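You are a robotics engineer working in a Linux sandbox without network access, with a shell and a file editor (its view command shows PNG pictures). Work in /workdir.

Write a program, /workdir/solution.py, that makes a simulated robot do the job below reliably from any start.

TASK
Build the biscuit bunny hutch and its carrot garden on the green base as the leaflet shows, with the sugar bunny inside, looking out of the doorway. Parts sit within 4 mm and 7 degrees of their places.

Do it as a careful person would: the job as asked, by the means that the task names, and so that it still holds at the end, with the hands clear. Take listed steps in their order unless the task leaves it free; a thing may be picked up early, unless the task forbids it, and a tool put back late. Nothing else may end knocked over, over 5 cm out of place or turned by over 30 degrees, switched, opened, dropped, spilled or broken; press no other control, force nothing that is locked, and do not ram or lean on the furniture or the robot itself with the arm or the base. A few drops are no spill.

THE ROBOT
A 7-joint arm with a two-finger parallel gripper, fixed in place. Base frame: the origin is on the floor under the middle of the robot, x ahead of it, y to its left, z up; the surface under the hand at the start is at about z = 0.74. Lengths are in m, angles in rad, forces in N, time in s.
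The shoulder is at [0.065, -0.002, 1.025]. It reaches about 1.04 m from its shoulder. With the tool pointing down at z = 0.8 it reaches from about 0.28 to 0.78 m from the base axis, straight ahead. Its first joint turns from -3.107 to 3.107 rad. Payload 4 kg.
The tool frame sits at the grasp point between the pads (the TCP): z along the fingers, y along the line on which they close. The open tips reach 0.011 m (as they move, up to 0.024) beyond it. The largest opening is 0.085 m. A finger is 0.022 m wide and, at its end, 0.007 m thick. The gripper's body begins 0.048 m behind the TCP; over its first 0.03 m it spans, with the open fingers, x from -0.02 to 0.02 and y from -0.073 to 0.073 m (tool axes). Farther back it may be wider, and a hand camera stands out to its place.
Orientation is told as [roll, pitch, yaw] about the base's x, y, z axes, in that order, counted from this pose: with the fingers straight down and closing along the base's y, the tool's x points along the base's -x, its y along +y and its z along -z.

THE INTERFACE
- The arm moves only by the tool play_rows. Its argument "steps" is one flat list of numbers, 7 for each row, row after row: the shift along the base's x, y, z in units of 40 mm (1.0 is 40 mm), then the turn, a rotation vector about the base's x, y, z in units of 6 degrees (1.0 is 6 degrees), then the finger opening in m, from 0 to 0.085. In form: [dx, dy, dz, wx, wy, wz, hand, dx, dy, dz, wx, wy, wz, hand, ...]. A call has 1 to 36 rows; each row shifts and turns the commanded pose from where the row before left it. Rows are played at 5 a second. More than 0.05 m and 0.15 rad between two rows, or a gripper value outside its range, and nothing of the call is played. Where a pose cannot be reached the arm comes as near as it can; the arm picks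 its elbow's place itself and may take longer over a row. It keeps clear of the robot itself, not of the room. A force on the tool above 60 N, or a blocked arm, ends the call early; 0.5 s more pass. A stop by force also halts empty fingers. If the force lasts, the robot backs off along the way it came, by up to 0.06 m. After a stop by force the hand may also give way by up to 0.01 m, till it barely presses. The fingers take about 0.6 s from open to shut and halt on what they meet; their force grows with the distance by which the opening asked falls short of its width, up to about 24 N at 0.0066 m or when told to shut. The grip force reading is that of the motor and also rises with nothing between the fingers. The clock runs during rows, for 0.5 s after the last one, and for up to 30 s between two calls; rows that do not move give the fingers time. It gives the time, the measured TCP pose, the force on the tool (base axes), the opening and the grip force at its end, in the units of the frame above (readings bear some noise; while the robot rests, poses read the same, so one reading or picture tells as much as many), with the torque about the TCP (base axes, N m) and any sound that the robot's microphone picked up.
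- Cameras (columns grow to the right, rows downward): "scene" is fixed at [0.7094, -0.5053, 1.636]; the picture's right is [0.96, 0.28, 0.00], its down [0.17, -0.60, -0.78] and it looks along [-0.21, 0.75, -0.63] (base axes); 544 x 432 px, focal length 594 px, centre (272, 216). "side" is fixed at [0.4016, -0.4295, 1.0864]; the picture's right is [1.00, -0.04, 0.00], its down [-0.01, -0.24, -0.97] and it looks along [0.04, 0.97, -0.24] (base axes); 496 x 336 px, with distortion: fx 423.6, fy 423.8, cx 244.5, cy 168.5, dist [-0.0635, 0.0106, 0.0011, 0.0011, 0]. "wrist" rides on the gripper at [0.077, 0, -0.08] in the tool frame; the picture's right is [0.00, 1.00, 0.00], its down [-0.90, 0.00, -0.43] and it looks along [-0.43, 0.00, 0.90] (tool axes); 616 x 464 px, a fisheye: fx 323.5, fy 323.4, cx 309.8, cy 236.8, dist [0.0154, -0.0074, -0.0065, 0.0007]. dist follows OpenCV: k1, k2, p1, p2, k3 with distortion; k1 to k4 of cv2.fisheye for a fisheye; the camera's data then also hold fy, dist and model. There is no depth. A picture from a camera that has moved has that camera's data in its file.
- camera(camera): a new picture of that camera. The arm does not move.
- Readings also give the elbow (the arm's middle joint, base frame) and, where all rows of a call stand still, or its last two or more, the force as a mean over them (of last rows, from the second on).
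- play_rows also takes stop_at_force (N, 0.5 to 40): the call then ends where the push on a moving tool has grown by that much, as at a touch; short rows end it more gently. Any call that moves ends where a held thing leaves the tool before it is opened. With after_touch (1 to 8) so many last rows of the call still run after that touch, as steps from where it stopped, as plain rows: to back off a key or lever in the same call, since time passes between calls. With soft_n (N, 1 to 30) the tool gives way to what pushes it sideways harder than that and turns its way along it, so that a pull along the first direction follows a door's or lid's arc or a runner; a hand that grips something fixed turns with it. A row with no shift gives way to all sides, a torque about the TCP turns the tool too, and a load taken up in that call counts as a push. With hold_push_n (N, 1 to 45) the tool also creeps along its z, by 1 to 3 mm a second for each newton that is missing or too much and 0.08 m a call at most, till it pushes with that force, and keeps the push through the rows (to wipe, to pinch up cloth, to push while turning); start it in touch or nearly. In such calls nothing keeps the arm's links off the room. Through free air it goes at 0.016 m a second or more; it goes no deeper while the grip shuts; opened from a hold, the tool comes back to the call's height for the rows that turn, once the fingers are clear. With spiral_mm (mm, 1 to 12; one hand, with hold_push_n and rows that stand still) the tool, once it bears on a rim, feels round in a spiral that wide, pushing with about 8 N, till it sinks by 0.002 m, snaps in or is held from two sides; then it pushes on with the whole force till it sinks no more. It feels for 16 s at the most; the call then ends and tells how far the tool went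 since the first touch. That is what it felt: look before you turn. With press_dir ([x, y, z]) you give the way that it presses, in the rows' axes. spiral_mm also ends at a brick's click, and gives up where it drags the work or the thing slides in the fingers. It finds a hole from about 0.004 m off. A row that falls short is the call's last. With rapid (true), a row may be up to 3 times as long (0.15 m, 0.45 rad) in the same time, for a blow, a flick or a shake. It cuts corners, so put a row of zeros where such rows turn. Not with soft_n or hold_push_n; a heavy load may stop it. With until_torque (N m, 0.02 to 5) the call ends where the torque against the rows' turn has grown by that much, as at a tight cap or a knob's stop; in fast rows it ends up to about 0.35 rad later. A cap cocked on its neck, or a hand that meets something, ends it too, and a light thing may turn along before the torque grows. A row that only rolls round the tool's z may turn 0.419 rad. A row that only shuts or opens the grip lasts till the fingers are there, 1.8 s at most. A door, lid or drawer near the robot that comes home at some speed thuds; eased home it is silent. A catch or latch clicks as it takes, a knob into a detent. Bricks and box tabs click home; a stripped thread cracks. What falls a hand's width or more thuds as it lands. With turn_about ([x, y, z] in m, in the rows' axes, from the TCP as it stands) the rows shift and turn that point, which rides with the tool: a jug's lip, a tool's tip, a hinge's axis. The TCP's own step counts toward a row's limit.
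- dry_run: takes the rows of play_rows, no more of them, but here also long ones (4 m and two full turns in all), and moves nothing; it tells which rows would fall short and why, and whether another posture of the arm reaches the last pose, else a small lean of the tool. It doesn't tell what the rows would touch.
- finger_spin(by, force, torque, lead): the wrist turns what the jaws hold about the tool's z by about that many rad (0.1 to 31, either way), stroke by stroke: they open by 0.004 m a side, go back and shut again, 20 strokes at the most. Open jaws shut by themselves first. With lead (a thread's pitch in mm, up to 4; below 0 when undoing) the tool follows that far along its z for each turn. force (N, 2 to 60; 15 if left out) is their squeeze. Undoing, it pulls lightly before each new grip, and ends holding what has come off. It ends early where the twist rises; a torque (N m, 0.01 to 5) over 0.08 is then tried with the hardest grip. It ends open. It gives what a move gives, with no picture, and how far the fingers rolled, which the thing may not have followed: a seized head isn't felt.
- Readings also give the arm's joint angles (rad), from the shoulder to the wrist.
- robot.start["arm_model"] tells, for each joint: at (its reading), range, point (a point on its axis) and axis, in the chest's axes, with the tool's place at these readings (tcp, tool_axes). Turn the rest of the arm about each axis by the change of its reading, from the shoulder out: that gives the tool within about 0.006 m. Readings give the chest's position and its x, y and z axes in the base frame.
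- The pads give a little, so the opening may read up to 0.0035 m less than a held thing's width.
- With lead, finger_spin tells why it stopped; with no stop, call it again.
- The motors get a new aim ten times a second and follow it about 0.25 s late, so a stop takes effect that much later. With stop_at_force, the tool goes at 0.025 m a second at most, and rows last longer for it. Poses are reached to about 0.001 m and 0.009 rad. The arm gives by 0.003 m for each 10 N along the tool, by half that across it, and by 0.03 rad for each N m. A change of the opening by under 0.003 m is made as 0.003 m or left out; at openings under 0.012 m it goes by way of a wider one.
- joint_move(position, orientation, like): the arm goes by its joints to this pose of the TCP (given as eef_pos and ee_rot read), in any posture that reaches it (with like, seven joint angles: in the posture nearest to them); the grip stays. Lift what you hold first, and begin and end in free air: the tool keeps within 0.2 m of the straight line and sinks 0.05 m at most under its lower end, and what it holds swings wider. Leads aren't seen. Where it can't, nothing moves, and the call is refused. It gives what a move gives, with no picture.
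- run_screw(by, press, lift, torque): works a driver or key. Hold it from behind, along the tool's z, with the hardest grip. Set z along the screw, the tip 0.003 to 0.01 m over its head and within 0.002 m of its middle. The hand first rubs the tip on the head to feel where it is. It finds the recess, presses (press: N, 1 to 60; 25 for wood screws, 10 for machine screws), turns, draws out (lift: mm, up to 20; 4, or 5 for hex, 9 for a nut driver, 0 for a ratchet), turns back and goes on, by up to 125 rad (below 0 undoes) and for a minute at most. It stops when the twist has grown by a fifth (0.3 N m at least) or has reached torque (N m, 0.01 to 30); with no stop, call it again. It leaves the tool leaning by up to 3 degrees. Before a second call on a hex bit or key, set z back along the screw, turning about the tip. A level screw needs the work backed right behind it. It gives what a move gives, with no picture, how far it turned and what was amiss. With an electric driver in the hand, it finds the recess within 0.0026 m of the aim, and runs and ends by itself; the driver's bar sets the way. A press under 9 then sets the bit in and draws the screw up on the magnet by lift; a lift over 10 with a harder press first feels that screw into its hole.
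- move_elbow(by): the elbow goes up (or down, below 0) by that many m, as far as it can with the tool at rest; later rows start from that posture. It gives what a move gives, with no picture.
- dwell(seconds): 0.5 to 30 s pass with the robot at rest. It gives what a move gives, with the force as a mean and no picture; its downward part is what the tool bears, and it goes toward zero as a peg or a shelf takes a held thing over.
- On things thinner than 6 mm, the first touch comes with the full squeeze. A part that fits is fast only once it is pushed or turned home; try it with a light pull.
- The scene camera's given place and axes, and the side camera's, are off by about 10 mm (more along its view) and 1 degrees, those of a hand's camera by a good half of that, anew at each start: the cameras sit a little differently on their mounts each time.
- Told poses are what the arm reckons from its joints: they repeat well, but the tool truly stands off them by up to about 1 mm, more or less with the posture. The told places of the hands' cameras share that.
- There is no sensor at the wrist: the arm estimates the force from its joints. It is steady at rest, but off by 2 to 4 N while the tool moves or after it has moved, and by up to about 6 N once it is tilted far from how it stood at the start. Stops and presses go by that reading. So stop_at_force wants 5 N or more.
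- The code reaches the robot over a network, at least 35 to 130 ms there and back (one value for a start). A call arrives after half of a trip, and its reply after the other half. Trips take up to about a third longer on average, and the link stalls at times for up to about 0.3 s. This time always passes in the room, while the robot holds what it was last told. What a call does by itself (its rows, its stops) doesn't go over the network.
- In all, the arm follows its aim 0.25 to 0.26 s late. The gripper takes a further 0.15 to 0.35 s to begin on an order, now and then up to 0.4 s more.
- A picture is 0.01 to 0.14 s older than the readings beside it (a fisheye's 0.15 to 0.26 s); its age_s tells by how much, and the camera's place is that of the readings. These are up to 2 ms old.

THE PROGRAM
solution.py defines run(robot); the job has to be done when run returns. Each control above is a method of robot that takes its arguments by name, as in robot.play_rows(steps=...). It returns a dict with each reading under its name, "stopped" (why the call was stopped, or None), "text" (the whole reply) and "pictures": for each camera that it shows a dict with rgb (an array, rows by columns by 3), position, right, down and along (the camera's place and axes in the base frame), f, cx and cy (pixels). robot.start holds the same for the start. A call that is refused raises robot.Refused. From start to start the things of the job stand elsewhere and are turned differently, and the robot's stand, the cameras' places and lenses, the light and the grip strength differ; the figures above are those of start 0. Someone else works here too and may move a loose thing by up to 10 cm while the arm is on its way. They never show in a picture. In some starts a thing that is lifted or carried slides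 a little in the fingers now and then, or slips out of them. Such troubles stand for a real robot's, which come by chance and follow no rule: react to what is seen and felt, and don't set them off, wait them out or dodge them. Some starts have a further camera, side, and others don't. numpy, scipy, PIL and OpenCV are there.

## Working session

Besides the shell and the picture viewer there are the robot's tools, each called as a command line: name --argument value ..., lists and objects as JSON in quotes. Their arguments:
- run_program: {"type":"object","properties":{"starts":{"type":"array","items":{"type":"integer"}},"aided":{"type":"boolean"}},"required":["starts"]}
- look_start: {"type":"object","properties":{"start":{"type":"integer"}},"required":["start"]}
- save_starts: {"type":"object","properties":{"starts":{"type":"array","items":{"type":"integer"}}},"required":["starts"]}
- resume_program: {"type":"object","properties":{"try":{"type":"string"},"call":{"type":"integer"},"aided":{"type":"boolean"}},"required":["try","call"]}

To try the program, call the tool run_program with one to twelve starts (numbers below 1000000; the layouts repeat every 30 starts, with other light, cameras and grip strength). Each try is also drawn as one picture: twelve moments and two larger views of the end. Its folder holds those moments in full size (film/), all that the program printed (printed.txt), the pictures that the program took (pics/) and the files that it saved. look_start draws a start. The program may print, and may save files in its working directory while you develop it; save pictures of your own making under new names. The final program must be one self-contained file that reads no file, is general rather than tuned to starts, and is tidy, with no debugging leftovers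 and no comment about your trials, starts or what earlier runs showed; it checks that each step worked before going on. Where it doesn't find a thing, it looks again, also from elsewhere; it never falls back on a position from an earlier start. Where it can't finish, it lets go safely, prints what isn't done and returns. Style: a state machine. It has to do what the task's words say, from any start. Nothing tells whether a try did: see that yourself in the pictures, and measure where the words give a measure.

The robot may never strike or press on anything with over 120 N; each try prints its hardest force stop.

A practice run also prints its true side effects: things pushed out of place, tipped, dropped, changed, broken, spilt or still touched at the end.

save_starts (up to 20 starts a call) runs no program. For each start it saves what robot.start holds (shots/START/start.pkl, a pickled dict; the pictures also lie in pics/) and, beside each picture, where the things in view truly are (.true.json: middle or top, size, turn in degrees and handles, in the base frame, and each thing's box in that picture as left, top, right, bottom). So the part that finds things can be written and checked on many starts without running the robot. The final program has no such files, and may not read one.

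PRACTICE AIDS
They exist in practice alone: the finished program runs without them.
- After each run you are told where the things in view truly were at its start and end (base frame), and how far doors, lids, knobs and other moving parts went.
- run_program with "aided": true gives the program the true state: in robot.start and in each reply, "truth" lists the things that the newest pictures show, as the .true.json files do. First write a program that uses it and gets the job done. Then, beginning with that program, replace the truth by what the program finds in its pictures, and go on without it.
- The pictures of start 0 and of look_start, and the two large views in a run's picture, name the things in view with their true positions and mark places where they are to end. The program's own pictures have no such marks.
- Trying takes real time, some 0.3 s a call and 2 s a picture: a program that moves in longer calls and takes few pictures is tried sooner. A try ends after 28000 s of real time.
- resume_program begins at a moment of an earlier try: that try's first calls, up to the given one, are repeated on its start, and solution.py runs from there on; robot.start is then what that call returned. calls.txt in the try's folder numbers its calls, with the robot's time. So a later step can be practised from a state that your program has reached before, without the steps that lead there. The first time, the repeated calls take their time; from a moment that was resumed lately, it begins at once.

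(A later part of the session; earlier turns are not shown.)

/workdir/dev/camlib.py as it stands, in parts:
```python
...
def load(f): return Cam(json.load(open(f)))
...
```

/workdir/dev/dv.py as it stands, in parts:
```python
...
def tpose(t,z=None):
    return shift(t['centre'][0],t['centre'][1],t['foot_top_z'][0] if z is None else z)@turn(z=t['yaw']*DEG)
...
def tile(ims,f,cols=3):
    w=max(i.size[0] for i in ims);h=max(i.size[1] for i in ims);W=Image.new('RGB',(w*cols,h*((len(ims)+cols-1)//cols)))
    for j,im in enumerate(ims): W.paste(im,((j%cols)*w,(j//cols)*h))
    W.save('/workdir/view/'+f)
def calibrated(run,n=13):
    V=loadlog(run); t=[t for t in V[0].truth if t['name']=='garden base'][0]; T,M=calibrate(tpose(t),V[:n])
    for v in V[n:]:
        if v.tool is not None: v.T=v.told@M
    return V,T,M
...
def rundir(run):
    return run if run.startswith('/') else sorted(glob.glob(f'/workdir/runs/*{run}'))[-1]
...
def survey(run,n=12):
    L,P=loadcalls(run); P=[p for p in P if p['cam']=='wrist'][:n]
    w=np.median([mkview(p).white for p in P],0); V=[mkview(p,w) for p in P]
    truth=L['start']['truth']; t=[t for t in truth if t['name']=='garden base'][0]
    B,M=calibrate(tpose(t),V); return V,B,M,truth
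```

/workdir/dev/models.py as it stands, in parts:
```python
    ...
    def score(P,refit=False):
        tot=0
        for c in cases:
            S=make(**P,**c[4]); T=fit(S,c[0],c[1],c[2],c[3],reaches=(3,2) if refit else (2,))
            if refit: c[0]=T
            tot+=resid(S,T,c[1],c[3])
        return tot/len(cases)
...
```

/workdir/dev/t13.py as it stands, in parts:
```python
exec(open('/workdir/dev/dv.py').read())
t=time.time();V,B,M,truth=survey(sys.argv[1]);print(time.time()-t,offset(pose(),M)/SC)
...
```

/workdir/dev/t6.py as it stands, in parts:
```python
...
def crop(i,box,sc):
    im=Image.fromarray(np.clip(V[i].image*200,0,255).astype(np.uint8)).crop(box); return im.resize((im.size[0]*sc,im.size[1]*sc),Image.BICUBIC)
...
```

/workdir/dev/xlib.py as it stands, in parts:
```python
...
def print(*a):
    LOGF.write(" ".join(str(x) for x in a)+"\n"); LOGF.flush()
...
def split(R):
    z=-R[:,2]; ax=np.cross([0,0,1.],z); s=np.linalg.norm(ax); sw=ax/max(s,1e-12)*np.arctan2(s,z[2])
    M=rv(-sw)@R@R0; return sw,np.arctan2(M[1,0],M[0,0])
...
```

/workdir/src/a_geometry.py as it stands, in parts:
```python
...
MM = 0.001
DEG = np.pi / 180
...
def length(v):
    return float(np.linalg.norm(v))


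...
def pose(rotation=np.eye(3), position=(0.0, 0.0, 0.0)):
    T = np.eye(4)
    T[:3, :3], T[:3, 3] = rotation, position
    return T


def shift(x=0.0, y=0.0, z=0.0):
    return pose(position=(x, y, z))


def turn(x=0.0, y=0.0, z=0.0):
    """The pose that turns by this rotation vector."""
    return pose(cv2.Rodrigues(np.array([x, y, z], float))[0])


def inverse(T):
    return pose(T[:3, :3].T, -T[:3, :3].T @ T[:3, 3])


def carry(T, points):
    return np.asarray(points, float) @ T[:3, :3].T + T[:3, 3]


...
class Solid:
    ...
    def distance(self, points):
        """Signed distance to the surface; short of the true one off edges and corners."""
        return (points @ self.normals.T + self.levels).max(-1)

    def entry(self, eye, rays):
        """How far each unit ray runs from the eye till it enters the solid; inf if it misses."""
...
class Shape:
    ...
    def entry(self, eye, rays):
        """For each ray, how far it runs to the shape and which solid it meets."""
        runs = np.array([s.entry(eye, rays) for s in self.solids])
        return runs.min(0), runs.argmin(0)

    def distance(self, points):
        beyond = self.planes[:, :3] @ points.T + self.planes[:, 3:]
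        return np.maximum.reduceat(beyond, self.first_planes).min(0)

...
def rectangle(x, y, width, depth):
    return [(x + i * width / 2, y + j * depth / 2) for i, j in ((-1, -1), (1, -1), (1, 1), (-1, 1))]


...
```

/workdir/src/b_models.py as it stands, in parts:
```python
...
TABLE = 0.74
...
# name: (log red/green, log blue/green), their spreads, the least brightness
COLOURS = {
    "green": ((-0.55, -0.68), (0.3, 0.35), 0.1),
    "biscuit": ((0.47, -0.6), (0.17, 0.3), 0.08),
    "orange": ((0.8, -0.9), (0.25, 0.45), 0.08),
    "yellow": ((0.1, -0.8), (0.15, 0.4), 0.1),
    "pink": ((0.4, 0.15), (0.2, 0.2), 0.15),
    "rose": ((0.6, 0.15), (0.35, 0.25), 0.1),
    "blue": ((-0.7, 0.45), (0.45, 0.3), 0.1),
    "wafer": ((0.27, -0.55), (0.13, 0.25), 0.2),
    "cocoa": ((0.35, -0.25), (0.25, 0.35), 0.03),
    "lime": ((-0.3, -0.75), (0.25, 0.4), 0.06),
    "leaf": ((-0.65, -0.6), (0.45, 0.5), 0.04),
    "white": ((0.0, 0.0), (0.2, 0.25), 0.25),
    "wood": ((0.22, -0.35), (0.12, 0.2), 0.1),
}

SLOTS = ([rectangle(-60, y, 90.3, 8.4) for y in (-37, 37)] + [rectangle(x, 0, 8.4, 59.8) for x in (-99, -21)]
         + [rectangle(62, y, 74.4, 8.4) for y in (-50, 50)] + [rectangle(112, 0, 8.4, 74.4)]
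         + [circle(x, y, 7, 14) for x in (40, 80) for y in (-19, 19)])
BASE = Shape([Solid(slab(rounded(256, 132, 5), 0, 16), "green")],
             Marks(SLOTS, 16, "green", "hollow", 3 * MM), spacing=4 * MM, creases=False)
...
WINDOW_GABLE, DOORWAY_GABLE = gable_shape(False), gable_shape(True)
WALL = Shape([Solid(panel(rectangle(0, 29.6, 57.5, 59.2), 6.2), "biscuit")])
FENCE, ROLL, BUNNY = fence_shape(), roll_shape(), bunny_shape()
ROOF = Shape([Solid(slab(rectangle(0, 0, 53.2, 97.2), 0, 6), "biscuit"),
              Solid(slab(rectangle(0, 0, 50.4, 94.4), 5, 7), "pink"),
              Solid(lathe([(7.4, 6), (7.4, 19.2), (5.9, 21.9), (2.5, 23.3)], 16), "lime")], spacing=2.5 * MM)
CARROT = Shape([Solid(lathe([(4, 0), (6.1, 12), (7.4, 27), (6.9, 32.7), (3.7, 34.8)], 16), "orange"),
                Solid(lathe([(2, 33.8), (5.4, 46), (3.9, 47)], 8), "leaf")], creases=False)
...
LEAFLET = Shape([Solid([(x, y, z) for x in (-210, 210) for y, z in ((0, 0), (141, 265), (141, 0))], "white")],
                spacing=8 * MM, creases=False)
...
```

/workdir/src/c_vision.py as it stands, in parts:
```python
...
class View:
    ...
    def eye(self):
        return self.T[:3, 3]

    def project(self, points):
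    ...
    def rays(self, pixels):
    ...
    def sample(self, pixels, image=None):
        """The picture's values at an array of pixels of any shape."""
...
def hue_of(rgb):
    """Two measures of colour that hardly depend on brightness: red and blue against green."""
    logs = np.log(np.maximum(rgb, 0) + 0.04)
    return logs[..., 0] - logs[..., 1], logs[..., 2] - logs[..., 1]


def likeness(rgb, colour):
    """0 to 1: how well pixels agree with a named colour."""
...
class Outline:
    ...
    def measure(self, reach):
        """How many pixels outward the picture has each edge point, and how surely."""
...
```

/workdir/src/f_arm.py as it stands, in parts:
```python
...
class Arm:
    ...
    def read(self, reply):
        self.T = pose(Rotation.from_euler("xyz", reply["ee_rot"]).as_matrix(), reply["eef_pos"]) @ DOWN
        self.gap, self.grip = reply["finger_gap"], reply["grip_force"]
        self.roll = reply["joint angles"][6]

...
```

View /workdir/view/a.png

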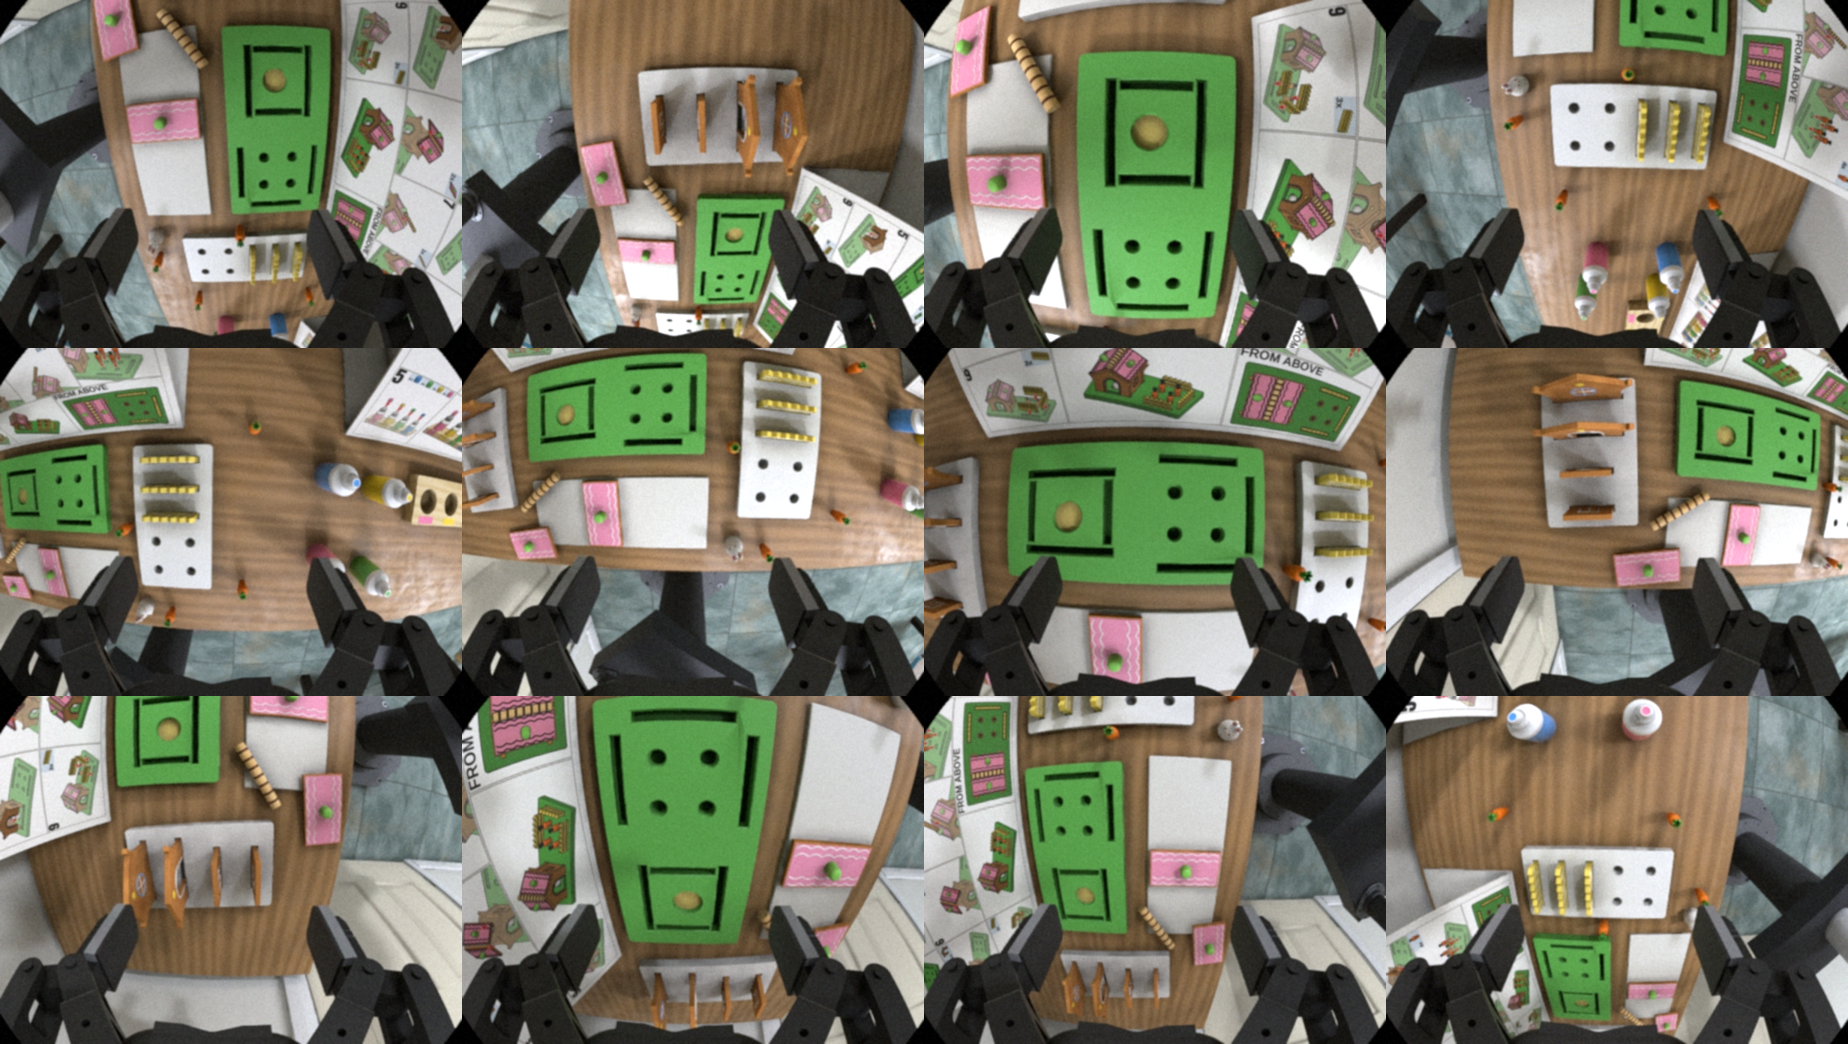

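```bash
cd /workdir && cat >> dev/dv.py <<'E'
SHAPES={'garden base':BASE,'window gable':WINDOW_GABLE,'doorway gable':DOORWAY_GABLE,'biscuit wall':WALL,'sugar fence':FENCE,'marzipan carrot':CARROT,'biscuit roof':ROOF,'wafer roll':ROLL,'sugar bunny':BUNNY}
def truth_pose(t):
    if t['name']=='wafer roll': return shift(*t['centre'])@turn(z=t['yaw']*DEG)@turn(x=90*DEG)
    return tpose(t)
def anysurvey(run):
    import os
    if os.path.exists(rundir(run)+'/calls.pkl'): return survey(run)
    V,B,M=calibrated(rundir(run).split('/')[-1]); return V[:13],B,M,V[0].truth
RUNS=['start%d'%i for i in range(100,110)]
OLD=['008_start0','008_start7','008_start9','008_start13','009_start5','009_start14','010_start22']
E
cat > dev/t14.py <<'E'
exec(open('/workdir/dev/dv.py').read())
import collections
out={}
for run in RUNS+OLD:
    V,B,M,truth=anysurvey(run); V=[v for v in V if v.tool is not None]
    items=[(SHAPES[t['name']],truth_pose(t)) for t in truth if t['tilt']<3]
    S=collections.defaultdict(list)
    for v in V:
        px=np.stack(np.meshgrid(np.arange(0,616,2),np.arange(0,464,2)),-1).reshape(-1,2).astype(float); rays=v.rays(px)
        best=np.full(len(px),np.inf); lab=np.full(len(px),'',dtype='U8')
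        for s,T in items:
            to=carry(T,s.middle)-v.eye; near=np.flatnonzero(to@to-(rays@to)**2<s.radius**2)
            r,k=s.entry(carry(inverse(T),v.eye),rays[near]@T[:3,:3]); m=r<best[near]; best[near[m]]=r[m]; lab[near[m]]=s.colours[k[m]]
        t=(TABLE-v.eye[2])/np.minimum(rays[:,2],-1e-3); P=carry(inverse(B),v.eye+rays*t[:,None])
        lab[(lab=='')&(((abs(P[:,0]+.39)<.03)&(abs(P[:,1])<.2))|((abs(P[:,0]-.39)<.03)&(abs(P[:,1]-.0)<.1))|((abs(P[:,0])<.1)&(abs(P[:,1]+.078)<.005)))]='wood'
        ok=v.sample(px,v.unblocked)>.9; rgb=v.sample(px)
        for c in set(lab)-{''}:
            m=(lab==c).reshape(232,308).astype(np.uint8)
            if c not in('leaf','wafer','cocoa','rose'): m=cv2.erode(m,np.ones((2,2)))
            S[c].append(rgb[(m.ravel()>0)&ok])
    out[run]={c:np.vstack(x) for c,x in S.items()}
pickle.dump(out,open('/workdir/dev/col.pkl','wb'))
for c in ['green','biscuit','orange','leaf','yellow','pink','lime','wafer','cocoa','white','wood']:
    med=[];sp=[]
    for run in out:
        if c in out[run] and len(out[run][c])>10:
            x=out[run][c]; a,b=hue_of(x); l=x.mean(1); med.append([np.median(a),np.median(b),np.median(l)]); sp.append([np.subtract(*np.percentile(a,[84,16]))/2,np.subtract(*np.percentile(b,[84,16]))/2,np.percentile(l,5)])
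    med=np.array(med);print('%8s'%c,'med',np.median(med,0),'min',med.min(0),'max',med.max(0),'spread',np.median(sp,0))
E
python dev/t14.py
```

```text
   green med [-0.52 -0.69  0.51] min [-0.58 -0.7   0.48] max [-0.52 -0.67  0.62] spread [0.03 0.05 0.07]
 biscuit med [ 0.37 -0.54  0.43] min [-0.02 -0.57  0.35] max [ 0.39 -0.11  0.54] spread [0.07 0.18 0.2 ]
  orange med [ 0.65 -1.05  0.38] min [ 0.62 -1.14  0.36] max [ 0.67 -0.93  0.4 ] spread [0.09 0.28 0.22]
    leaf med [-0.23 -0.8   0.36] min [-0.34 -0.9   0.31] max [-0.17 -0.69  0.38] spread [0.3  0.28 0.17]
  yellow med [ 0.09 -0.62  0.67] min [ 0.08 -0.66  0.62] max [ 0.1  -0.53  0.69] spread [0.03 0.23 0.39]
    pink med [0.37 0.14 0.87] min [0.3  0.01 0.62] max [0.39 0.16 0.95] spread [0.08 0.05 0.66]
    lime med [-0.3  -0.69  0.53] min [-0.32 -0.72  0.38] max [ 0.11 -0.05  0.58] spread [0.1  0.12 0.28]
   wafer med [ 0.17 -0.33  0.67] min [ 0.04 -0.38  0.36] max [ 0.22 -0.2   0.8 ] spread [0.03 0.08 0.34]
   cocoa med [ 0.26 -0.4   0.42] min [ 0.03 -0.5   0.28] max [ 0.33 -0.21  0.55] spread [0.07 0.15 0.2 ]
   white med [ 0.04 -0.06  0.68] min [ 0.01 -0.09  0.64] max [ 0.08 -0.03  0.75] spread [0.03 0.05 0.46]
    wood med [ 0.23 -0.34  0.48] min [ 0.11 -0.36  0.46] max [ 0.24 -0.32  0.69] spread [0.02 0.05 0.36]
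```

```bash
cd /workdir && python - <<'E'
exec(open('/workdir/dev/dv.py').read())
out=pickle.load(open('dev/col.pkl','rb'))
for run in out:
    print('%12s'%run,' '.join('%s %.2f %.2f|'%(c[:4],*[np.median(h) for h in hue_of(out[run][c])]) for c in ['biscuit','pink','lime','wafer','cocoa','wood'] if c in out[run]))
E
```

```text
    start100 bisc 0.37 -0.53| pink 0.37 0.14| lime -0.27 -0.68| wafe 0.17 -0.31| coco 0.22 -0.35| wood 0.23 -0.34|
    start101 bisc 0.38 -0.57| pink 0.38 0.14| lime -0.28 -0.70| wafe 0.18 -0.33| coco 0.22 -0.34| wood 0.24 -0.35|
    start102 bisc 0.36 -0.54| pink 0.36 0.16| lime -0.32 -0.71| wafe 0.15 -0.31| coco 0.26 -0.38| wood 0.22 -0.34|
    start103 bisc 0.36 -0.50| pink 0.36 0.15| lime -0.29 -0.65| wafe 0.19 -0.35| coco 0.25 -0.40| wood 0.22 -0.32|
    start104 bisc 0.37 -0.55| pink 0.38 0.15| lime -0.30 -0.71| wafe 0.17 -0.32| coco 0.28 -0.41| wood 0.23 -0.35|
    start105 bisc 0.38 -0.55| pink 0.39 0.14| lime -0.31 -0.72| wafe 0.21 -0.35| coco 0.33 -0.50| wood 0.24 -0.35|
    start106 bisc 0.37 -0.54| pink 0.37 0.16| lime -0.31 -0.68| wafe 0.22 -0.38| coco 0.30 -0.48| wood 0.22 -0.33|
    start107 bisc 0.36 -0.52| pink 0.35 0.15| lime -0.28 -0.66| wafe 0.18 -0.34| coco 0.22 -0.37| wood 0.22 -0.33|
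    start108 bisc 0.38 -0.54| pink 0.38 0.14| lime -0.31 -0.71| wafe 0.17 -0.33| coco 0.27 -0.39| wood 0.23 -0.34|
    start109 bisc 0.38 -0.56| pink 0.37 0.14| lime -0.29 -0.68| wafe 0.17 -0.37| coco 0.26 -0.46| wood 0.23 -0.35|
  008_start0 bisc 0.36 -0.53| pink 0.36 0.15| lime -0.30 -0.68| wafe 0.20 -0.35| coco 0.25 -0.41| wood 0.22 -0.33|
  008_start7 bisc 0.37 -0.55| pink 0.36 0.15| lime -0.30 -0.69| wafe 0.16 -0.32| coco 0.23 -0.36| wood 0.23 -0.35|
  008_start9 bisc 0.38 -0.57| pink 0.38 0.14| lime -0.29 -0.70| wafe 0.20 -0.36| coco 0.29 -0.48| wood 0.24 -0.36|
 008_start13 bisc 0.37 -0.53| pink 0.37 0.15| lime -0.30 -0.68| wafe 0.19 -0.35| coco 0.26 -0.41| wood 0.23 -0.34|
  009_start5 bisc 0.37 -0.52| pink 0.37 0.14| lime -0.31 -0.69| wafe 0.17 -0.32| coco 0.24 -0.35| wood 0.23 -0.34|
 009_start14 bisc 0.39 -0.57| pink 0.38 0.14| lime -0.30 -0.71| wafe 0.17 -0.32| coco 0.27 -0.41| wood 0.24 -0.36|
 010_start22 bisc -0.02 -0.11| pink 0.30 0.01| lime 0.11 -0.05| wafe 0.04 -0.20| coco 0.03 -0.21| wood 0.11 -0.36|
```

```bash
cd /workdir && sed -i "s/,'010_start22'\]/]/" dev/dv.py && cat > dev/t15.py <<'E'
exec(open('/workdir/dev/dv.py').read())
ims=[]
for run in ['start100','start105','start109','008_start7']:
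    V,B,M,truth=anysurvey(run); V=[v for v in V if v.tool is not None]
    for name,k in (('wafer roll',3),('sugar bunny',4)):
        t=[t for t in truth if t['name']==name][0]; c=np.array(t['centre'])
        U=[v for v in V if v.sample(v.project(c[None]),v.unblocked)[0]>.9]; U.sort(key=lambda v:length(v.eye-c))
        for v in U[:k]:
            x,y=v.project(c); r=(55 if name=='wafer roll' else 32)*MM/length(v.eye-c)*323
            ims.append(Image.fromarray(np.clip(v.image*210,0,255).astype(np.uint8)).crop((int(x-r),int(y-r),int(x+r),int(y+r))).resize((220,220),Image.BICUBIC))
tile(ims,'a.png',7)
E
python dev/t15.py
```

```text
(no output)
```

View /workdir/view/a.png

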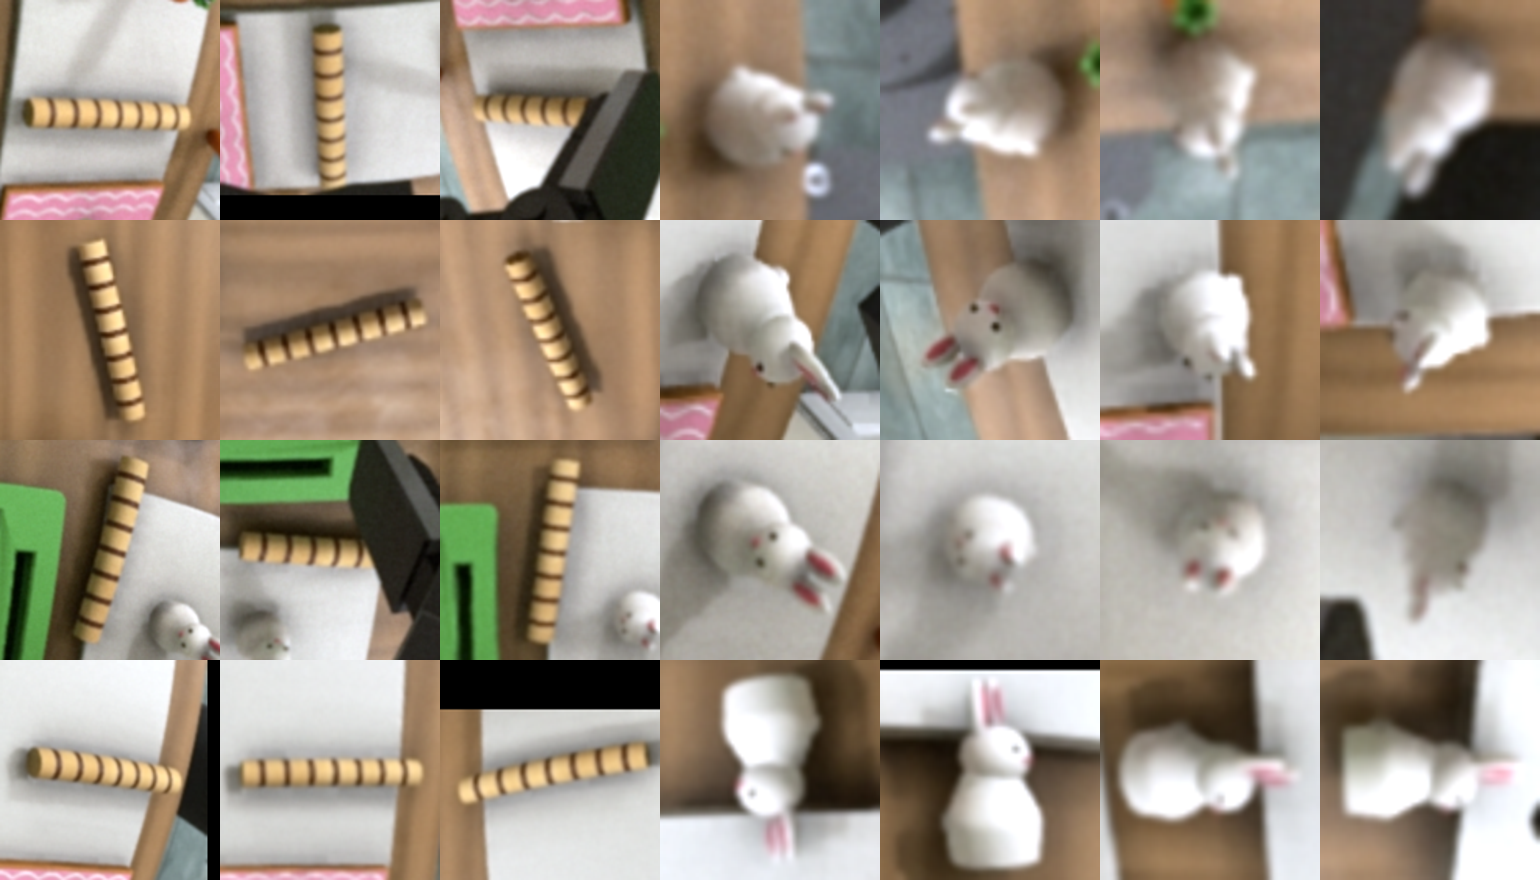

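```bash
cd /workdir && python - <<'E'
import re
s=open('src/b_models.py').read()
a=s.index('COLOURS = {'); b=s.index('SLOTS =')
s=s[:a]+'''COLOURS = {
    "green": ((-0.53, -0.69), (0.25, 0.3), 0.1),
    "biscuit": ((0.39, -0.62), (0.12, 0.24), 0.1),
    "orange": ((0.7, -1.15), (0.2, 0.45), 0.08),
    "yellow": ((0.09, -0.75), (0.1, 0.33), 0.15),
    "pink": ((0.37, 0.14), (0.2, 0.17), 0.15),
    "rose": ((0.55, 0.1), (0.35, 0.25), 0.1),
    "blue": ((-0.7, 0.45), (0.45, 0.3), 0.1),
    "wafer": ((0.2, -0.45), (0.11, 0.2), 0.4),
    "cocoa": ((0.4, -0.5), (0.25, 0.35), 0.03),
    "lime": ((-0.3, -0.72), (0.2, 0.3), 0.06),
    "leaf": ((-0.45, -0.85), (0.45, 0.5), 0.04),
    "white": ((0.02, -0.03), (0.11, 0.15), 0.25),
    "wood": ((0.23, -0.35), (0.09, 0.15), 0.1),
}

'''+s[b:]
open('src/b_models.py','w').write(s)
E
cat > src/d_search.py <<'E'


# ---------------------------------------------------------------------------------------------
# Finding the flat things: the base, the racks, the tray and the leaflets
# ---------------------------------------------------------------------------------------------

class Plan:
    """A level grid in some frame, on which pictures are laid out as seen from above."""

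    def __init__(self, frame, low, high, pitch):
        self.frame, self.low, self.pitch = frame, np.array(low, float), pitch
        self.cells = np.stack(np.meshgrid(*(np.arange(a, b, pitch) for a, b in zip(low, high))), -1)

    def lay(self, view, height):
        """A view's colours at the cells, taken at this height, and 1 where it sees them."""
        pixels = view.project(carry(self.frame, np.dstack([self.cells, np.full(self.cells.shape[:2], height)])))
        return view.sample(pixels), view.sample(pixels, view.unblocked)

    def chart(self, views, height, measure):
        """The mean, over the views that see each cell, of a measure of its colour; 0 if none does."""
        total, count = 0.0, 0.0
        for view in views:
            rgb, seen = self.lay(view, height)
            total, count = total + measure(rgb) * seen, count + seen
        return (total / np.maximum(count, 0.5)).astype(np.float32)

    def best_match(self, chart, pattern, yaws):
        """Where a pattern of weighted outlines suits the chart best: the score (to 1) and the pose."""
        size = int(max(np.linalg.norm(outline, axis=1).max() for outline, _ in pattern) * MM / self.pitch) + 2
        best = (-np.inf, None)
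        for yaw in yaws:
            stencil = np.zeros((2 * size + 1, 2 * size + 1), np.float32)
            for outline, weight in pattern:
                corners = np.asarray(outline) @ turn(z=yaw)[:2, :2].T * MM / self.pitch + size
                cv2.fillPoly(stencil, [np.round(corners * 16).astype(np.int32)], weight, shift=4)
            scores = cv2.filter2D(chart, -1, stencil / np.abs(stencil).sum(), borderType=cv2.BORDER_CONSTANT)
            cell = np.unravel_index(scores.argmax(), scores.shape)
            if scores[cell] > best[0]:
                best = (scores[cell], self.frame @ shift(*self.cells[cell]) @ turn(z=yaw))
        return best


BASE_PATTERN = ([(rectangle(0, 0, 296, 172), -1), (rectangle(0, 0, 256, 132), 1)]
                + [(outline, -2) for outline in SLOTS])


def spot_base(view, middle, half, pitch):
    """The pose within a square at which one view looks most like the base, and the score."""
    plan = Plan(shift(*middle[:2], TABLE), (-half, -half), (half, half), pitch)
    chart = plan.chart([view], 16 * MM, lambda rgb: 2 * likeness(rgb, "green") - 1)
    return plan.best_match(chart, BASE_PATTERN, np.arange(0, 360, 4) * DEG)
E
cat > src/e_parts.py <<'E'


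# ---------------------------------------------------------------------------------------------
# Finding the parts: cues that many views agree on, then the fit of a shape
# ---------------------------------------------------------------------------------------------

CUES = ("biscuit", "orange", "yellow", "pink", "leaf", "white", "rose", "blue", "rings", "ball")
FINE, COARSE = 1.25 * MM, 4 * MM


def smooth(image, width):
    return cv2.GaussianBlur(image, (0, 0), width / FINE)


def ring_cue(rgb):
    """Thin dark lines across pale wafer."""
    closed = cv2.morphologyEx(rgb, cv2.MORPH_CLOSE, np.ones((5, 5)))
    dip = 1 - rgb.mean(-1) / (closed.mean(-1) + 1e-3)
    return np.minimum(6 * smooth(np.clip(4 * dip - 0.6, 0, 1) * likeness(closed, "wafer"), 3.5 * MM), 1)


def ball_cue(rgb):
    """The middle of something white and as round as the bunny's body."""
    logs = np.log(smooth(rgb, 1 * MM)[..., 2] + 0.1)
    slope = cv2.Sobel(logs, cv2.CV_32F, 1, 0) / 8 + 1j * cv2.Sobel(logs, cv2.CV_32F, 0, 1) / 8
    grain = slope ** 2 / (np.abs(slope) ** 2 + 0.02 ** 2)
    steps = np.arange(-14, 15) * FINE
    around = steps + 1j * steps[:, None]
    ring = np.exp(-0.5 * ((np.abs(around) - 13.3 * MM) / (1.2 * MM)) ** 2 - 2j * np.angle(around))
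    ring /= np.abs(ring).sum()
    roundness = cv2.filter2D(grain.real.copy(), -1, ring.real) - cv2.filter2D(grain.imag.copy(), -1, ring.imag)
    return np.maximum(roundness, 0) * smooth(likeness(rgb, "white"), 5 * MM) ** 2


class Volume:
    """A grid over the table that holds, for each cue, the share of the views that show it there."""

    def __init__(self, frame, low, high, views):
        level, margin = 15 * MM, 0.05
        self.plan = Plan(frame, low, high, COARSE)
        fine = Plan(frame, np.subtract(low, margin), np.add(high, margin), FINE)
        rows, columns = self.plan.cells.shape[:2]
        total = np.zeros((len(CUES) + 1, 28, rows, columns), np.float32)
        for view in views:
            rgb, seen = fine.lay(view, level)
            cues = [smooth(likeness(rgb, cue), 1.5 * MM) for cue in CUES[:-2]] + [ring_cue(rgb), ball_cue(rgb), 1]
            images = [(cue * seen).astype(np.float32) for cue in cues]
            eye = carry(inverse(frame), view.eye)
            for layer in range(total.shape[1]):
                scale = (eye[2] - level) / max(eye[2] - layer * COARSE, 1e-3)
                warp = np.c_[np.eye(2) * COARSE * scale, eye[:2] + (self.plan.low - eye[:2]) * scale - fine.low] / FINE
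                for sums, image in zip(total, images):
                    sums[layer] += cv2.warpAffine(image, warp, (columns, rows),
                                                  flags=cv2.INTER_LINEAR | cv2.WARP_INVERSE_MAP)
        self.cues = dict(zip(CUES, total[:-1] / np.maximum(total[-1] + 0.5, 2.5)))
E
cat > dev/t16.py <<'E'
exec(open('/workdir/dev/dv.py').read())
V,B,M,truth=anysurvey(sys.argv[1]); V=[v for v in V if v.tool is not None]
t=time.time(); vol=Volume(B,(-.44,-.28),(.52,.26),V); print(time.time()-t)
ims=[]
for c,l,g in [('biscuit',10,1),('biscuit',18,1),('orange',6,1),('yellow',6,1),('pink',3,1),('leaf',10,1),('white',2,1),('rings',2,1),('ball',3,2.5),('ball',4,2.5),('rose',9,1),('blue',9,1)]:
    im=Image.fromarray(np.clip(vol.cues[c][l][::-1]*255*g,0,255).astype(np.uint8)).resize((480,270),Image.BILINEAR).convert('RGB'); ImageDraw.Draw(im).text((2,2),c,fill=(255,255,0)); ims.append(im)
tile(ims,'a.png',3)
E
python dev/t16.py start109
```

```text
2.5716497898101807
```

View /workdir/view/a.png

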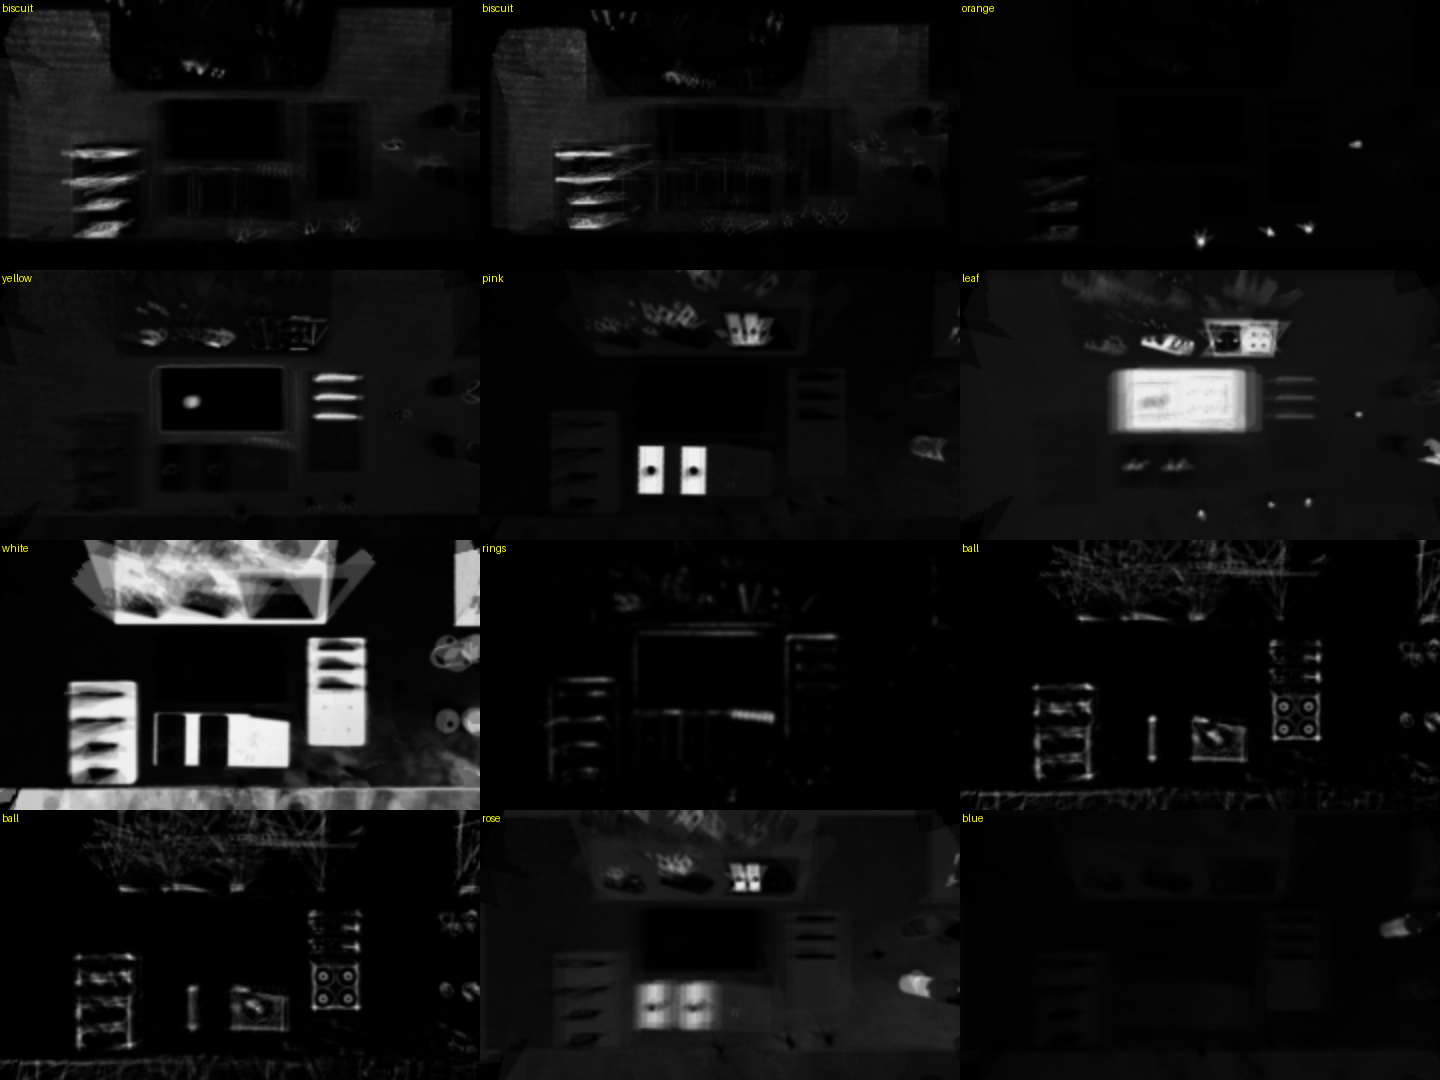

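```bash
cd /workdir && cat > src/e_parts.py <<'E'


# ---------------------------------------------------------------------------------------------
# Finding things: cues that many views agree on, then the fit of a shape
# ---------------------------------------------------------------------------------------------

HUES = ("biscuit", "orange", "yellow", "pink", "leaf", "white", "rose", "blue")
CUES = HUES + ("rings", "body", "head")
FINE, COARSE = 1.25 * MM, 4 * MM


def smooth(image, width):
    return cv2.GaussianBlur(image, (0, 0), width / FINE)


def ring_cue(rgb):
    """Thin dark lines across pale wafer."""
    closed = cv2.morphologyEx(rgb, cv2.MORPH_CLOSE, np.ones((5, 5)))
    dip = 1 - rgb.mean(-1) / (closed.mean(-1) + 1e-3)
    return np.minimum(6 * smooth(np.clip(4 * dip - 0.6, 0, 1) * likeness(closed, "wafer"), 3.5 * MM), 1)


def ball_cues(rgb):
    """The middles of white things as round as the bunny's body, and as its head."""
    logs = np.log(smooth(rgb, 1 * MM)[..., 2] + 0.1)
    grain = (cv2.Sobel(logs, cv2.CV_32F, 1, 0) + 1j * cv2.Sobel(logs, cv2.CV_32F, 0, 1)) ** 2
    grain /= cv2.dilate(np.abs(grain), np.ones((5, 5))) + 0.012
    white = smooth(likeness(rgb, "white"), 4 * MM) ** 2
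    steps = np.arange(-14, 15) * FINE
    around = steps + 1j * steps[:, None]
    for radius in (13.3 * MM, 9.6 * MM):
        ring = np.exp(-0.5 * ((np.abs(around) - radius) / (1.2 * MM)) ** 2 - 2j * np.angle(around))
        ring /= np.abs(ring).sum()
        roundness = cv2.filter2D(grain.real.copy(), -1, ring.real) - cv2.filter2D(grain.imag.copy(), -1, ring.imag)
        yield 4 * np.maximum(roundness, 0) * white


class Volume:
    """A grid over the table that holds, for each cue, the share of the views that show it there."""

    def __init__(self, frame, low, high, views):
        level, margin = 15 * MM, 0.05
        self.plan = Plan(frame, low, high, COARSE)
        fine = Plan(frame, np.subtract(low, margin), np.add(high, margin), FINE)
        rows, columns = self.plan.cells.shape[:2]
        total = np.zeros((len(CUES) + 1, 30, rows, columns), np.float32)
        for view in views:
            rgb, seen = fine.lay(view, level)
            cues = [smooth(likeness(rgb, hue), 1.5 * MM) for hue in HUES] + [ring_cue(rgb), *ball_cues(rgb), 1]
            images = [(cue * seen).astype(np.float32) for cue in cues]
            eye = carry(inverse(frame), view.eye)
            for layer in range(total.shape[1]):
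                scale = (eye[2] - level) / max(eye[2] - layer * COARSE, 1e-3)
                warp = np.c_[np.eye(2) * COARSE * scale, eye[:2] + (self.plan.low - eye[:2]) * scale - fine.low] / FINE
                for sums, image in zip(total, images):
                    sums[layer] += cv2.warpAffine(image, warp, (columns, rows),
                                                  flags=cv2.INTER_LINEAR | cv2.WARP_INVERSE_MAP)
        self.cues = dict(zip(CUES, total[:-1] / np.maximum(total[-1] + 0.5, 2.5)))

    def erase(self, shape, T, margin):
        """Takes the cues out of the space that a known thing fills."""
        for layer in range(len(self.cues["white"])):
            points = np.dstack([self.plan.cells, np.full(self.plan.cells.shape[:2], layer * COARSE)])
            local = carry(inverse(T) @ self.plan.frame, points)
            filled = ((local > shape.low - margin) & (local < shape.high + margin)).all(-1)
            filled[filled] = shape.distance(local[filled]) < margin
            for cue in self.cues.values():
                cue[layer][filled] = 0

    def scores(self, signs, T):
        """For each cell, how well a thing's signs are met when it has pose T from that cell."""
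        product = 1.0
        for cue, points, allowance in signs:
            layers, pad = self.cues[cue], 20
            rows, columns = layers.shape[1:]
            total = np.zeros((rows + 2 * pad, columns + 2 * pad), np.float32)
            for x, y, z in np.round(carry(T, points) / COARSE).astype(int):
                total[pad - y:pad - y + rows, pad - x:pad - x + columns] += layers[np.clip(z, 0, len(layers) - 1)]
            product = product * (total[pad:-pad, pad:-pad] / len(points) + allowance) / (1 + allowance)
        return product

    def candidates(self, kind, most):
        """The poses at which the cues speak most for a kind of thing, each with its score."""
        found = []
        for rests in kind.rests:
            scores = np.array([self.scores(kind.signs, T) for T in rests])
            best = scores.max(0)
            peaks = np.argwhere((best == ndimage.maximum_filter(best, 5)) & (best > kind.faintest))
            found += [(best[y, x], self.plan.frame @ shift(*self.plan.cells[y, x]) @ rests[scores[:, y, x].argmax()])
                      for y, x in peaks]
        return sorted(found, key=lambda entry: -entry[0])[:most]


def core(shape, colour, most=40):
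    """Points spread through a shape's solids of one colour."""
    grid = np.stack(np.meshgrid(*(np.arange(np.ceil(a / MM), b / MM) * MM for a, b in zip(shape.low, shape.high))), -1)
    points = grid.reshape(-1, 3)
    depth = np.min([solid.distance(points) for solid in shape.solids if solid.colour == colour], 0)
    points = points[depth < max(0.6 * depth.min(), -2.5 * MM)]
    chosen = [points[0]]
    gaps = np.inf
    while len(chosen) < most:
        gaps = np.minimum(gaps, np.linalg.norm(points - chosen[-1], axis=1))
        if gaps.max() < COARSE:
            break
        chosen.append(points[gaps.argmax()])
    return np.array(chosen)


def resting(shape, lean, heights, yaws):
    """A leaned shape's poses about a point of the table, lying on these heights (mm) at these yaws."""
    leaned = turn(x=lean * DEG) @ shift(*-shape.middle)
    lift = -carry(leaned, shape.corners)[:, 2].min()
    return [shift(z=lift + height * MM) @ turn(z=yaw * DEG) @ leaned for height in heights for yaw in yaws]


class Kind:
    """A kind of thing: its shape, the signs that it is known by, and the ways that it may rest."""

    def __init__(self, name, shape, count, signs, rests, faintest):
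        self.name, self.shape, self.count = name, shape, count
        self.signs = [(cue, core(shape, cue) if points is None else np.multiply(points, MM), allowance)
                      for cue, points, allowance in signs]
        self.rests = [resting(shape, *rest) for rest in rests]
        self.faintest = faintest


HALF, ROUND = range(0, 180, 10), range(0, 360, 15)
KINDS = [
    Kind("window gable", WINDOW_GABLE, 1, [("biscuit", None, 0)], [(0, [4], HALF)], 0.3),
    Kind("doorway gable", DOORWAY_GABLE, 1, [("biscuit", None, 0)], [(0, [4], HALF)], 0.3),
    Kind("biscuit wall", WALL, 2, [("biscuit", None, 0)], [(0, [4], HALF)], 0.3),
    Kind("sugar fence", FENCE, 3, [("yellow", None, 0)], [(0, [4], HALF)], 0.3),
    Kind("biscuit roof", ROOF, 2, [("pink", None, 0), ("leaf", [(0, 0, 15)], 0.5)], [(0, [0, 5, 14], HALF)], 0.2),
    Kind("wafer roll", ROLL, 1, [("rings", [(0, 0, z) for z in range(-40, 41, 5)], 0)], [(90, [0, 5, 14], range(0, 180, 6))], 0.15),
    Kind("marzipan carrot", CARROT, 4, [("orange", None, 0), ("leaf", [(0, 0, 42)], 0.5)],
         [(0, [0, 5, 14], [0]), (88, [0, 5, 14], ROUND), (60, [0], ROUND)], 0.1),
    Kind("sugar bunny", BUNNY, 1, [("body", [(0, 0, 11)], 0), ("head", [(0, 0, 29)], 0.1), ("white", None, 0)],
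         [(0, [0, 5, 14], [0]), (90, [0, 5, 14], ROUND), (65, [0], ROUND)], 0.02),
]
E
cat > dev/t17.py <<'E'
exec(open('/workdir/dev/dv.py').read())
for run in (sys.argv[1:] or RUNS+OLD):
    V,B,M,truth=anysurvey(run); V=[v for v in V if v.tool is not None]
    vol=Volume(B,(-.44,-.28),(.52,.26),V); vol.erase(LEAFLET,B@shift(0,.098,0),8*MM); s=run[-8:]+' '
    t0=time.time()
    for k in KINDS:
        C=vol.candidates(k,30); ts=[t for t in truth if t['name']==k.name]
        d=np.array([[length(carry(T,k.shape.middle)-t['centre']) for t in ts] for _,T in C])
        s+='%s '%k.name.split()[-1][:3]
        for j in range(len(ts)):
            i=np.flatnonzero(d[:,j]<.012); s+='%d:%.2f(%d) '%(i[0],C[i[0]][0],d[i[0],j]/MM) if len(i) else 'MISS '
        f=[sc for (sc,_),dd in zip(C,d) if dd.min()>.025]
        if k.shape in (ROLL,BUNNY,CARROT): s+='f%.2f '%(f[0] if f else 0)
    print(s)
print(time.time()-t0)
E
python dev/t17.py
```

```text
start100 gab 0:0.63(2) gab 1:0.61(9) wal 3:0.60(3) 4:0.56(8) fen 2:0.66(3) 1:0.73(3) 0:0.76(1) roo 1:0.66(2) 0:0.66(2) rol 0:0.52(2) f0.21 car 1:0.47(1) 2:0.43(6) 0:0.56(1) 3:0.41(1) f0.00 bun MISS f0.30 
start101 gab 0:0.69(1) gab 1:0.63(1) wal 3:0.56(4) 1:0.60(4) fen 2:0.67(3) 0:0.73(1) 1:0.72(1) roo 0:0.68(1) 1:0.65(2) rol 0:0.69(1) f0.25 car 2:0.48(5) 0:0.54(1) 3:0.44(6) 1:0.48(1) f0.00 bun 7:0.23(3) f0.30 
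start102 gab 1:0.64(2) gab 0:0.72(2) wal 0:0.65(3) 2:0.62(4) fen 2:0.71(3) 1:0.74(2) 0:0.75(3) roo 1:0.64(3) 0:0.64(2) rol 0:0.62(3) f0.33 car 2:0.41(1) 0:0.54(2) 1:0.49(6) 3:0.40(5) f0.00 bun 11:0.19(11) f0.28 
start103 gab 0:0.61(2) gab 1:0.63(4) wal 2:0.66(2) 3:0.62(2) fen 2:0.67(5) 0:0.74(3) 1:0.73(2) roo 1:0.62(5) 0:0.64(3) rol 0:0.40(6) f0.21 car 3:0.36(1) 0:0.46(2) 2:0.40(4) 1:0.44(5) f0.00 bun MISS f0.29 
start104 gab 0:0.69(2) gab 1:0.69(3) wal 4:0.58(1) 2:0.62(1) fen 2:0.71(3) 1:0.75(4) 0:0.75(3) roo 0:0.65(2) 1:0.65(2) rol 0:0.76(0) f0.45 car 1:0.48(5) 0:0.52(5) 2:0.46(1) 3:0.44(5) f0.00 bun MISS f0.25 
start105 gab 0:0.68(2) gab 1:0.74(1) wal 4:0.64(2) 6:0.60(3) fen 2:0.73(0) 1:0.74(2) 0:0.75(2) roo 1:0.64(6) 0:0.65(2) rol 0:0.70(6) f0.44 car 3:0.40(2) 1:0.51(1) 2:0.42(1) 0:0.53(0) f0.00 bun MISS f0.24 
start106 gab 0:0.62(8) gab 1:0.66(4) wal 4:0.58(4) 6:0.54(8) fen 2:0.70(4) 0:0.76(2) 1:0.75(1) roo 0:0.65(6) 1:0.64(7) rol 0:0.86(4) f0.39 car 0:0.52(3) 3:0.39(1) 1:0.48(5) 2:0.40(2) f0.00 bun MISS f0.33 
start107 gab 0:0.62(4) gab 1:0.66(2) wal 1:0.64(1) 2:0.62(2) fen 2:0.69(4) 0:0.75(1) 1:0.70(2) roo 1:0.56(2) 0:0.67(1) rol 0:0.48(5) f0.25 car 1:0.47(6) 3:0.44(2) 2:0.46(2) 0:0.50(1) f0.00 bun 0:0.31(6) f0.28 
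start108 gab 0:0.67(2) gab 1:0.72(3) wal 3:0.62(5) 4:0.62(3) fen 2:0.70(3) 0:0.73(2) 1:0.70(4) roo 1:0.63(2) 0:0.65(1) rol 0:0.75(0) f0.33 car 3:0.47(2) 0:0.55(6) 2:0.49(2) 1:0.51(0) f0.00 bun MISS f0.26 
start109 gab 0:0.66(1) gab 1:0.63(1) wal 1:0.59(0) 2:0.57(3) fen 2:0.68(4) 0:0.77(3) 1:0.77(3) roo 1:0.64(1) 0:0.65(5) rol 0:0.55(1) f0.29 car 3:0.41(2) 0:0.62(2) 2:0.44(1) 1:0.53(5) f0.00 bun 3:0.27(8) f0.30 
8_start0 gab 0:0.68(2) gab 1:0.60(1) wal 3:0.60(2) 2:0.63(4) fen 2:0.71(4) 0:0.74(2) 1:0.72(3) roo 0:0.67(5) 1:0.65(1) rol 0:0.58(1) f0.43 car 3:0.48(1) 0:0.54(1) 2:0.51(2) 1:0.52(2) f0.00 bun 0:0.45(11) f0.24 
8_start7 gab 0:0.65(5) gab 1:0.59(4) wal 1:0.66(3) 2:0.63(4) fen 2:0.72(1) 1:0.79(3) 0:0.81(2) roo 1:0.64(7) 0:0.64(7) rol 0:0.62(3) f0.50 car 2:0.44(5) 1:0.45(4) 3:0.40(1) 0:0.50(2) f0.00 bun 3:0.28(1) f0.37 
8_start9 gab MISS gab 2:0.64(2) wal 3:0.55(6) 1:0.60(2) fen 2:0.68(1) 1:0.71(3) 0:0.74(2) roo 0:0.67(1) 1:0.64(2) rol 0:0.60(2) f0.31 car 0:0.67(0) 2:0.48(2) 3:0.42(5) 4:0.37(7) f0.00 bun 15:0.18(11) f0.33 
_start13 gab 0:0.66(5) gab 1:0.65(3) wal 2:0.65(1) 3:0.62(1) fen 2:0.73(4) 0:0.77(3) 1:0.76(1) roo 1:0.62(3) 0:0.65(2) rol 0:0.53(6) f0.25 car 3:0.40(6) 1:0.51(6) 2:0.46(5) 0:0.60(6) f0.00 bun MISS f0.27 
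9_start5 gab 0:0.65(0) gab 1:0.67(1) wal 0:0.66(1) 2:0.61(2) fen 2:0.67(3) 1:0.68(6) 0:0.72(4) roo 1:0.64(2) 0:0.65(2) rol 0:0.66(0) f0.23 car 2:0.46(6) 0:0.54(6) 1:0.50(6) 3:0.45(1) f0.00 bun MISS f0.33 
_start14 gab 0:0.74(2) gab 1:0.62(3) wal 4:0.55(3) 5:0.53(4) fen 2:0.73(4) 0:0.75(4) 1:0.74(3) roo 0:0.65(1) 1:0.64(2) rol 0:0.73(0) f0.36 car 1:0.49(5) 3:0.42(5) 2:0.47(1) 0:0.51(6) f0.00 bun 6:0.20(2) f0.29 
0.2272489070892334
```

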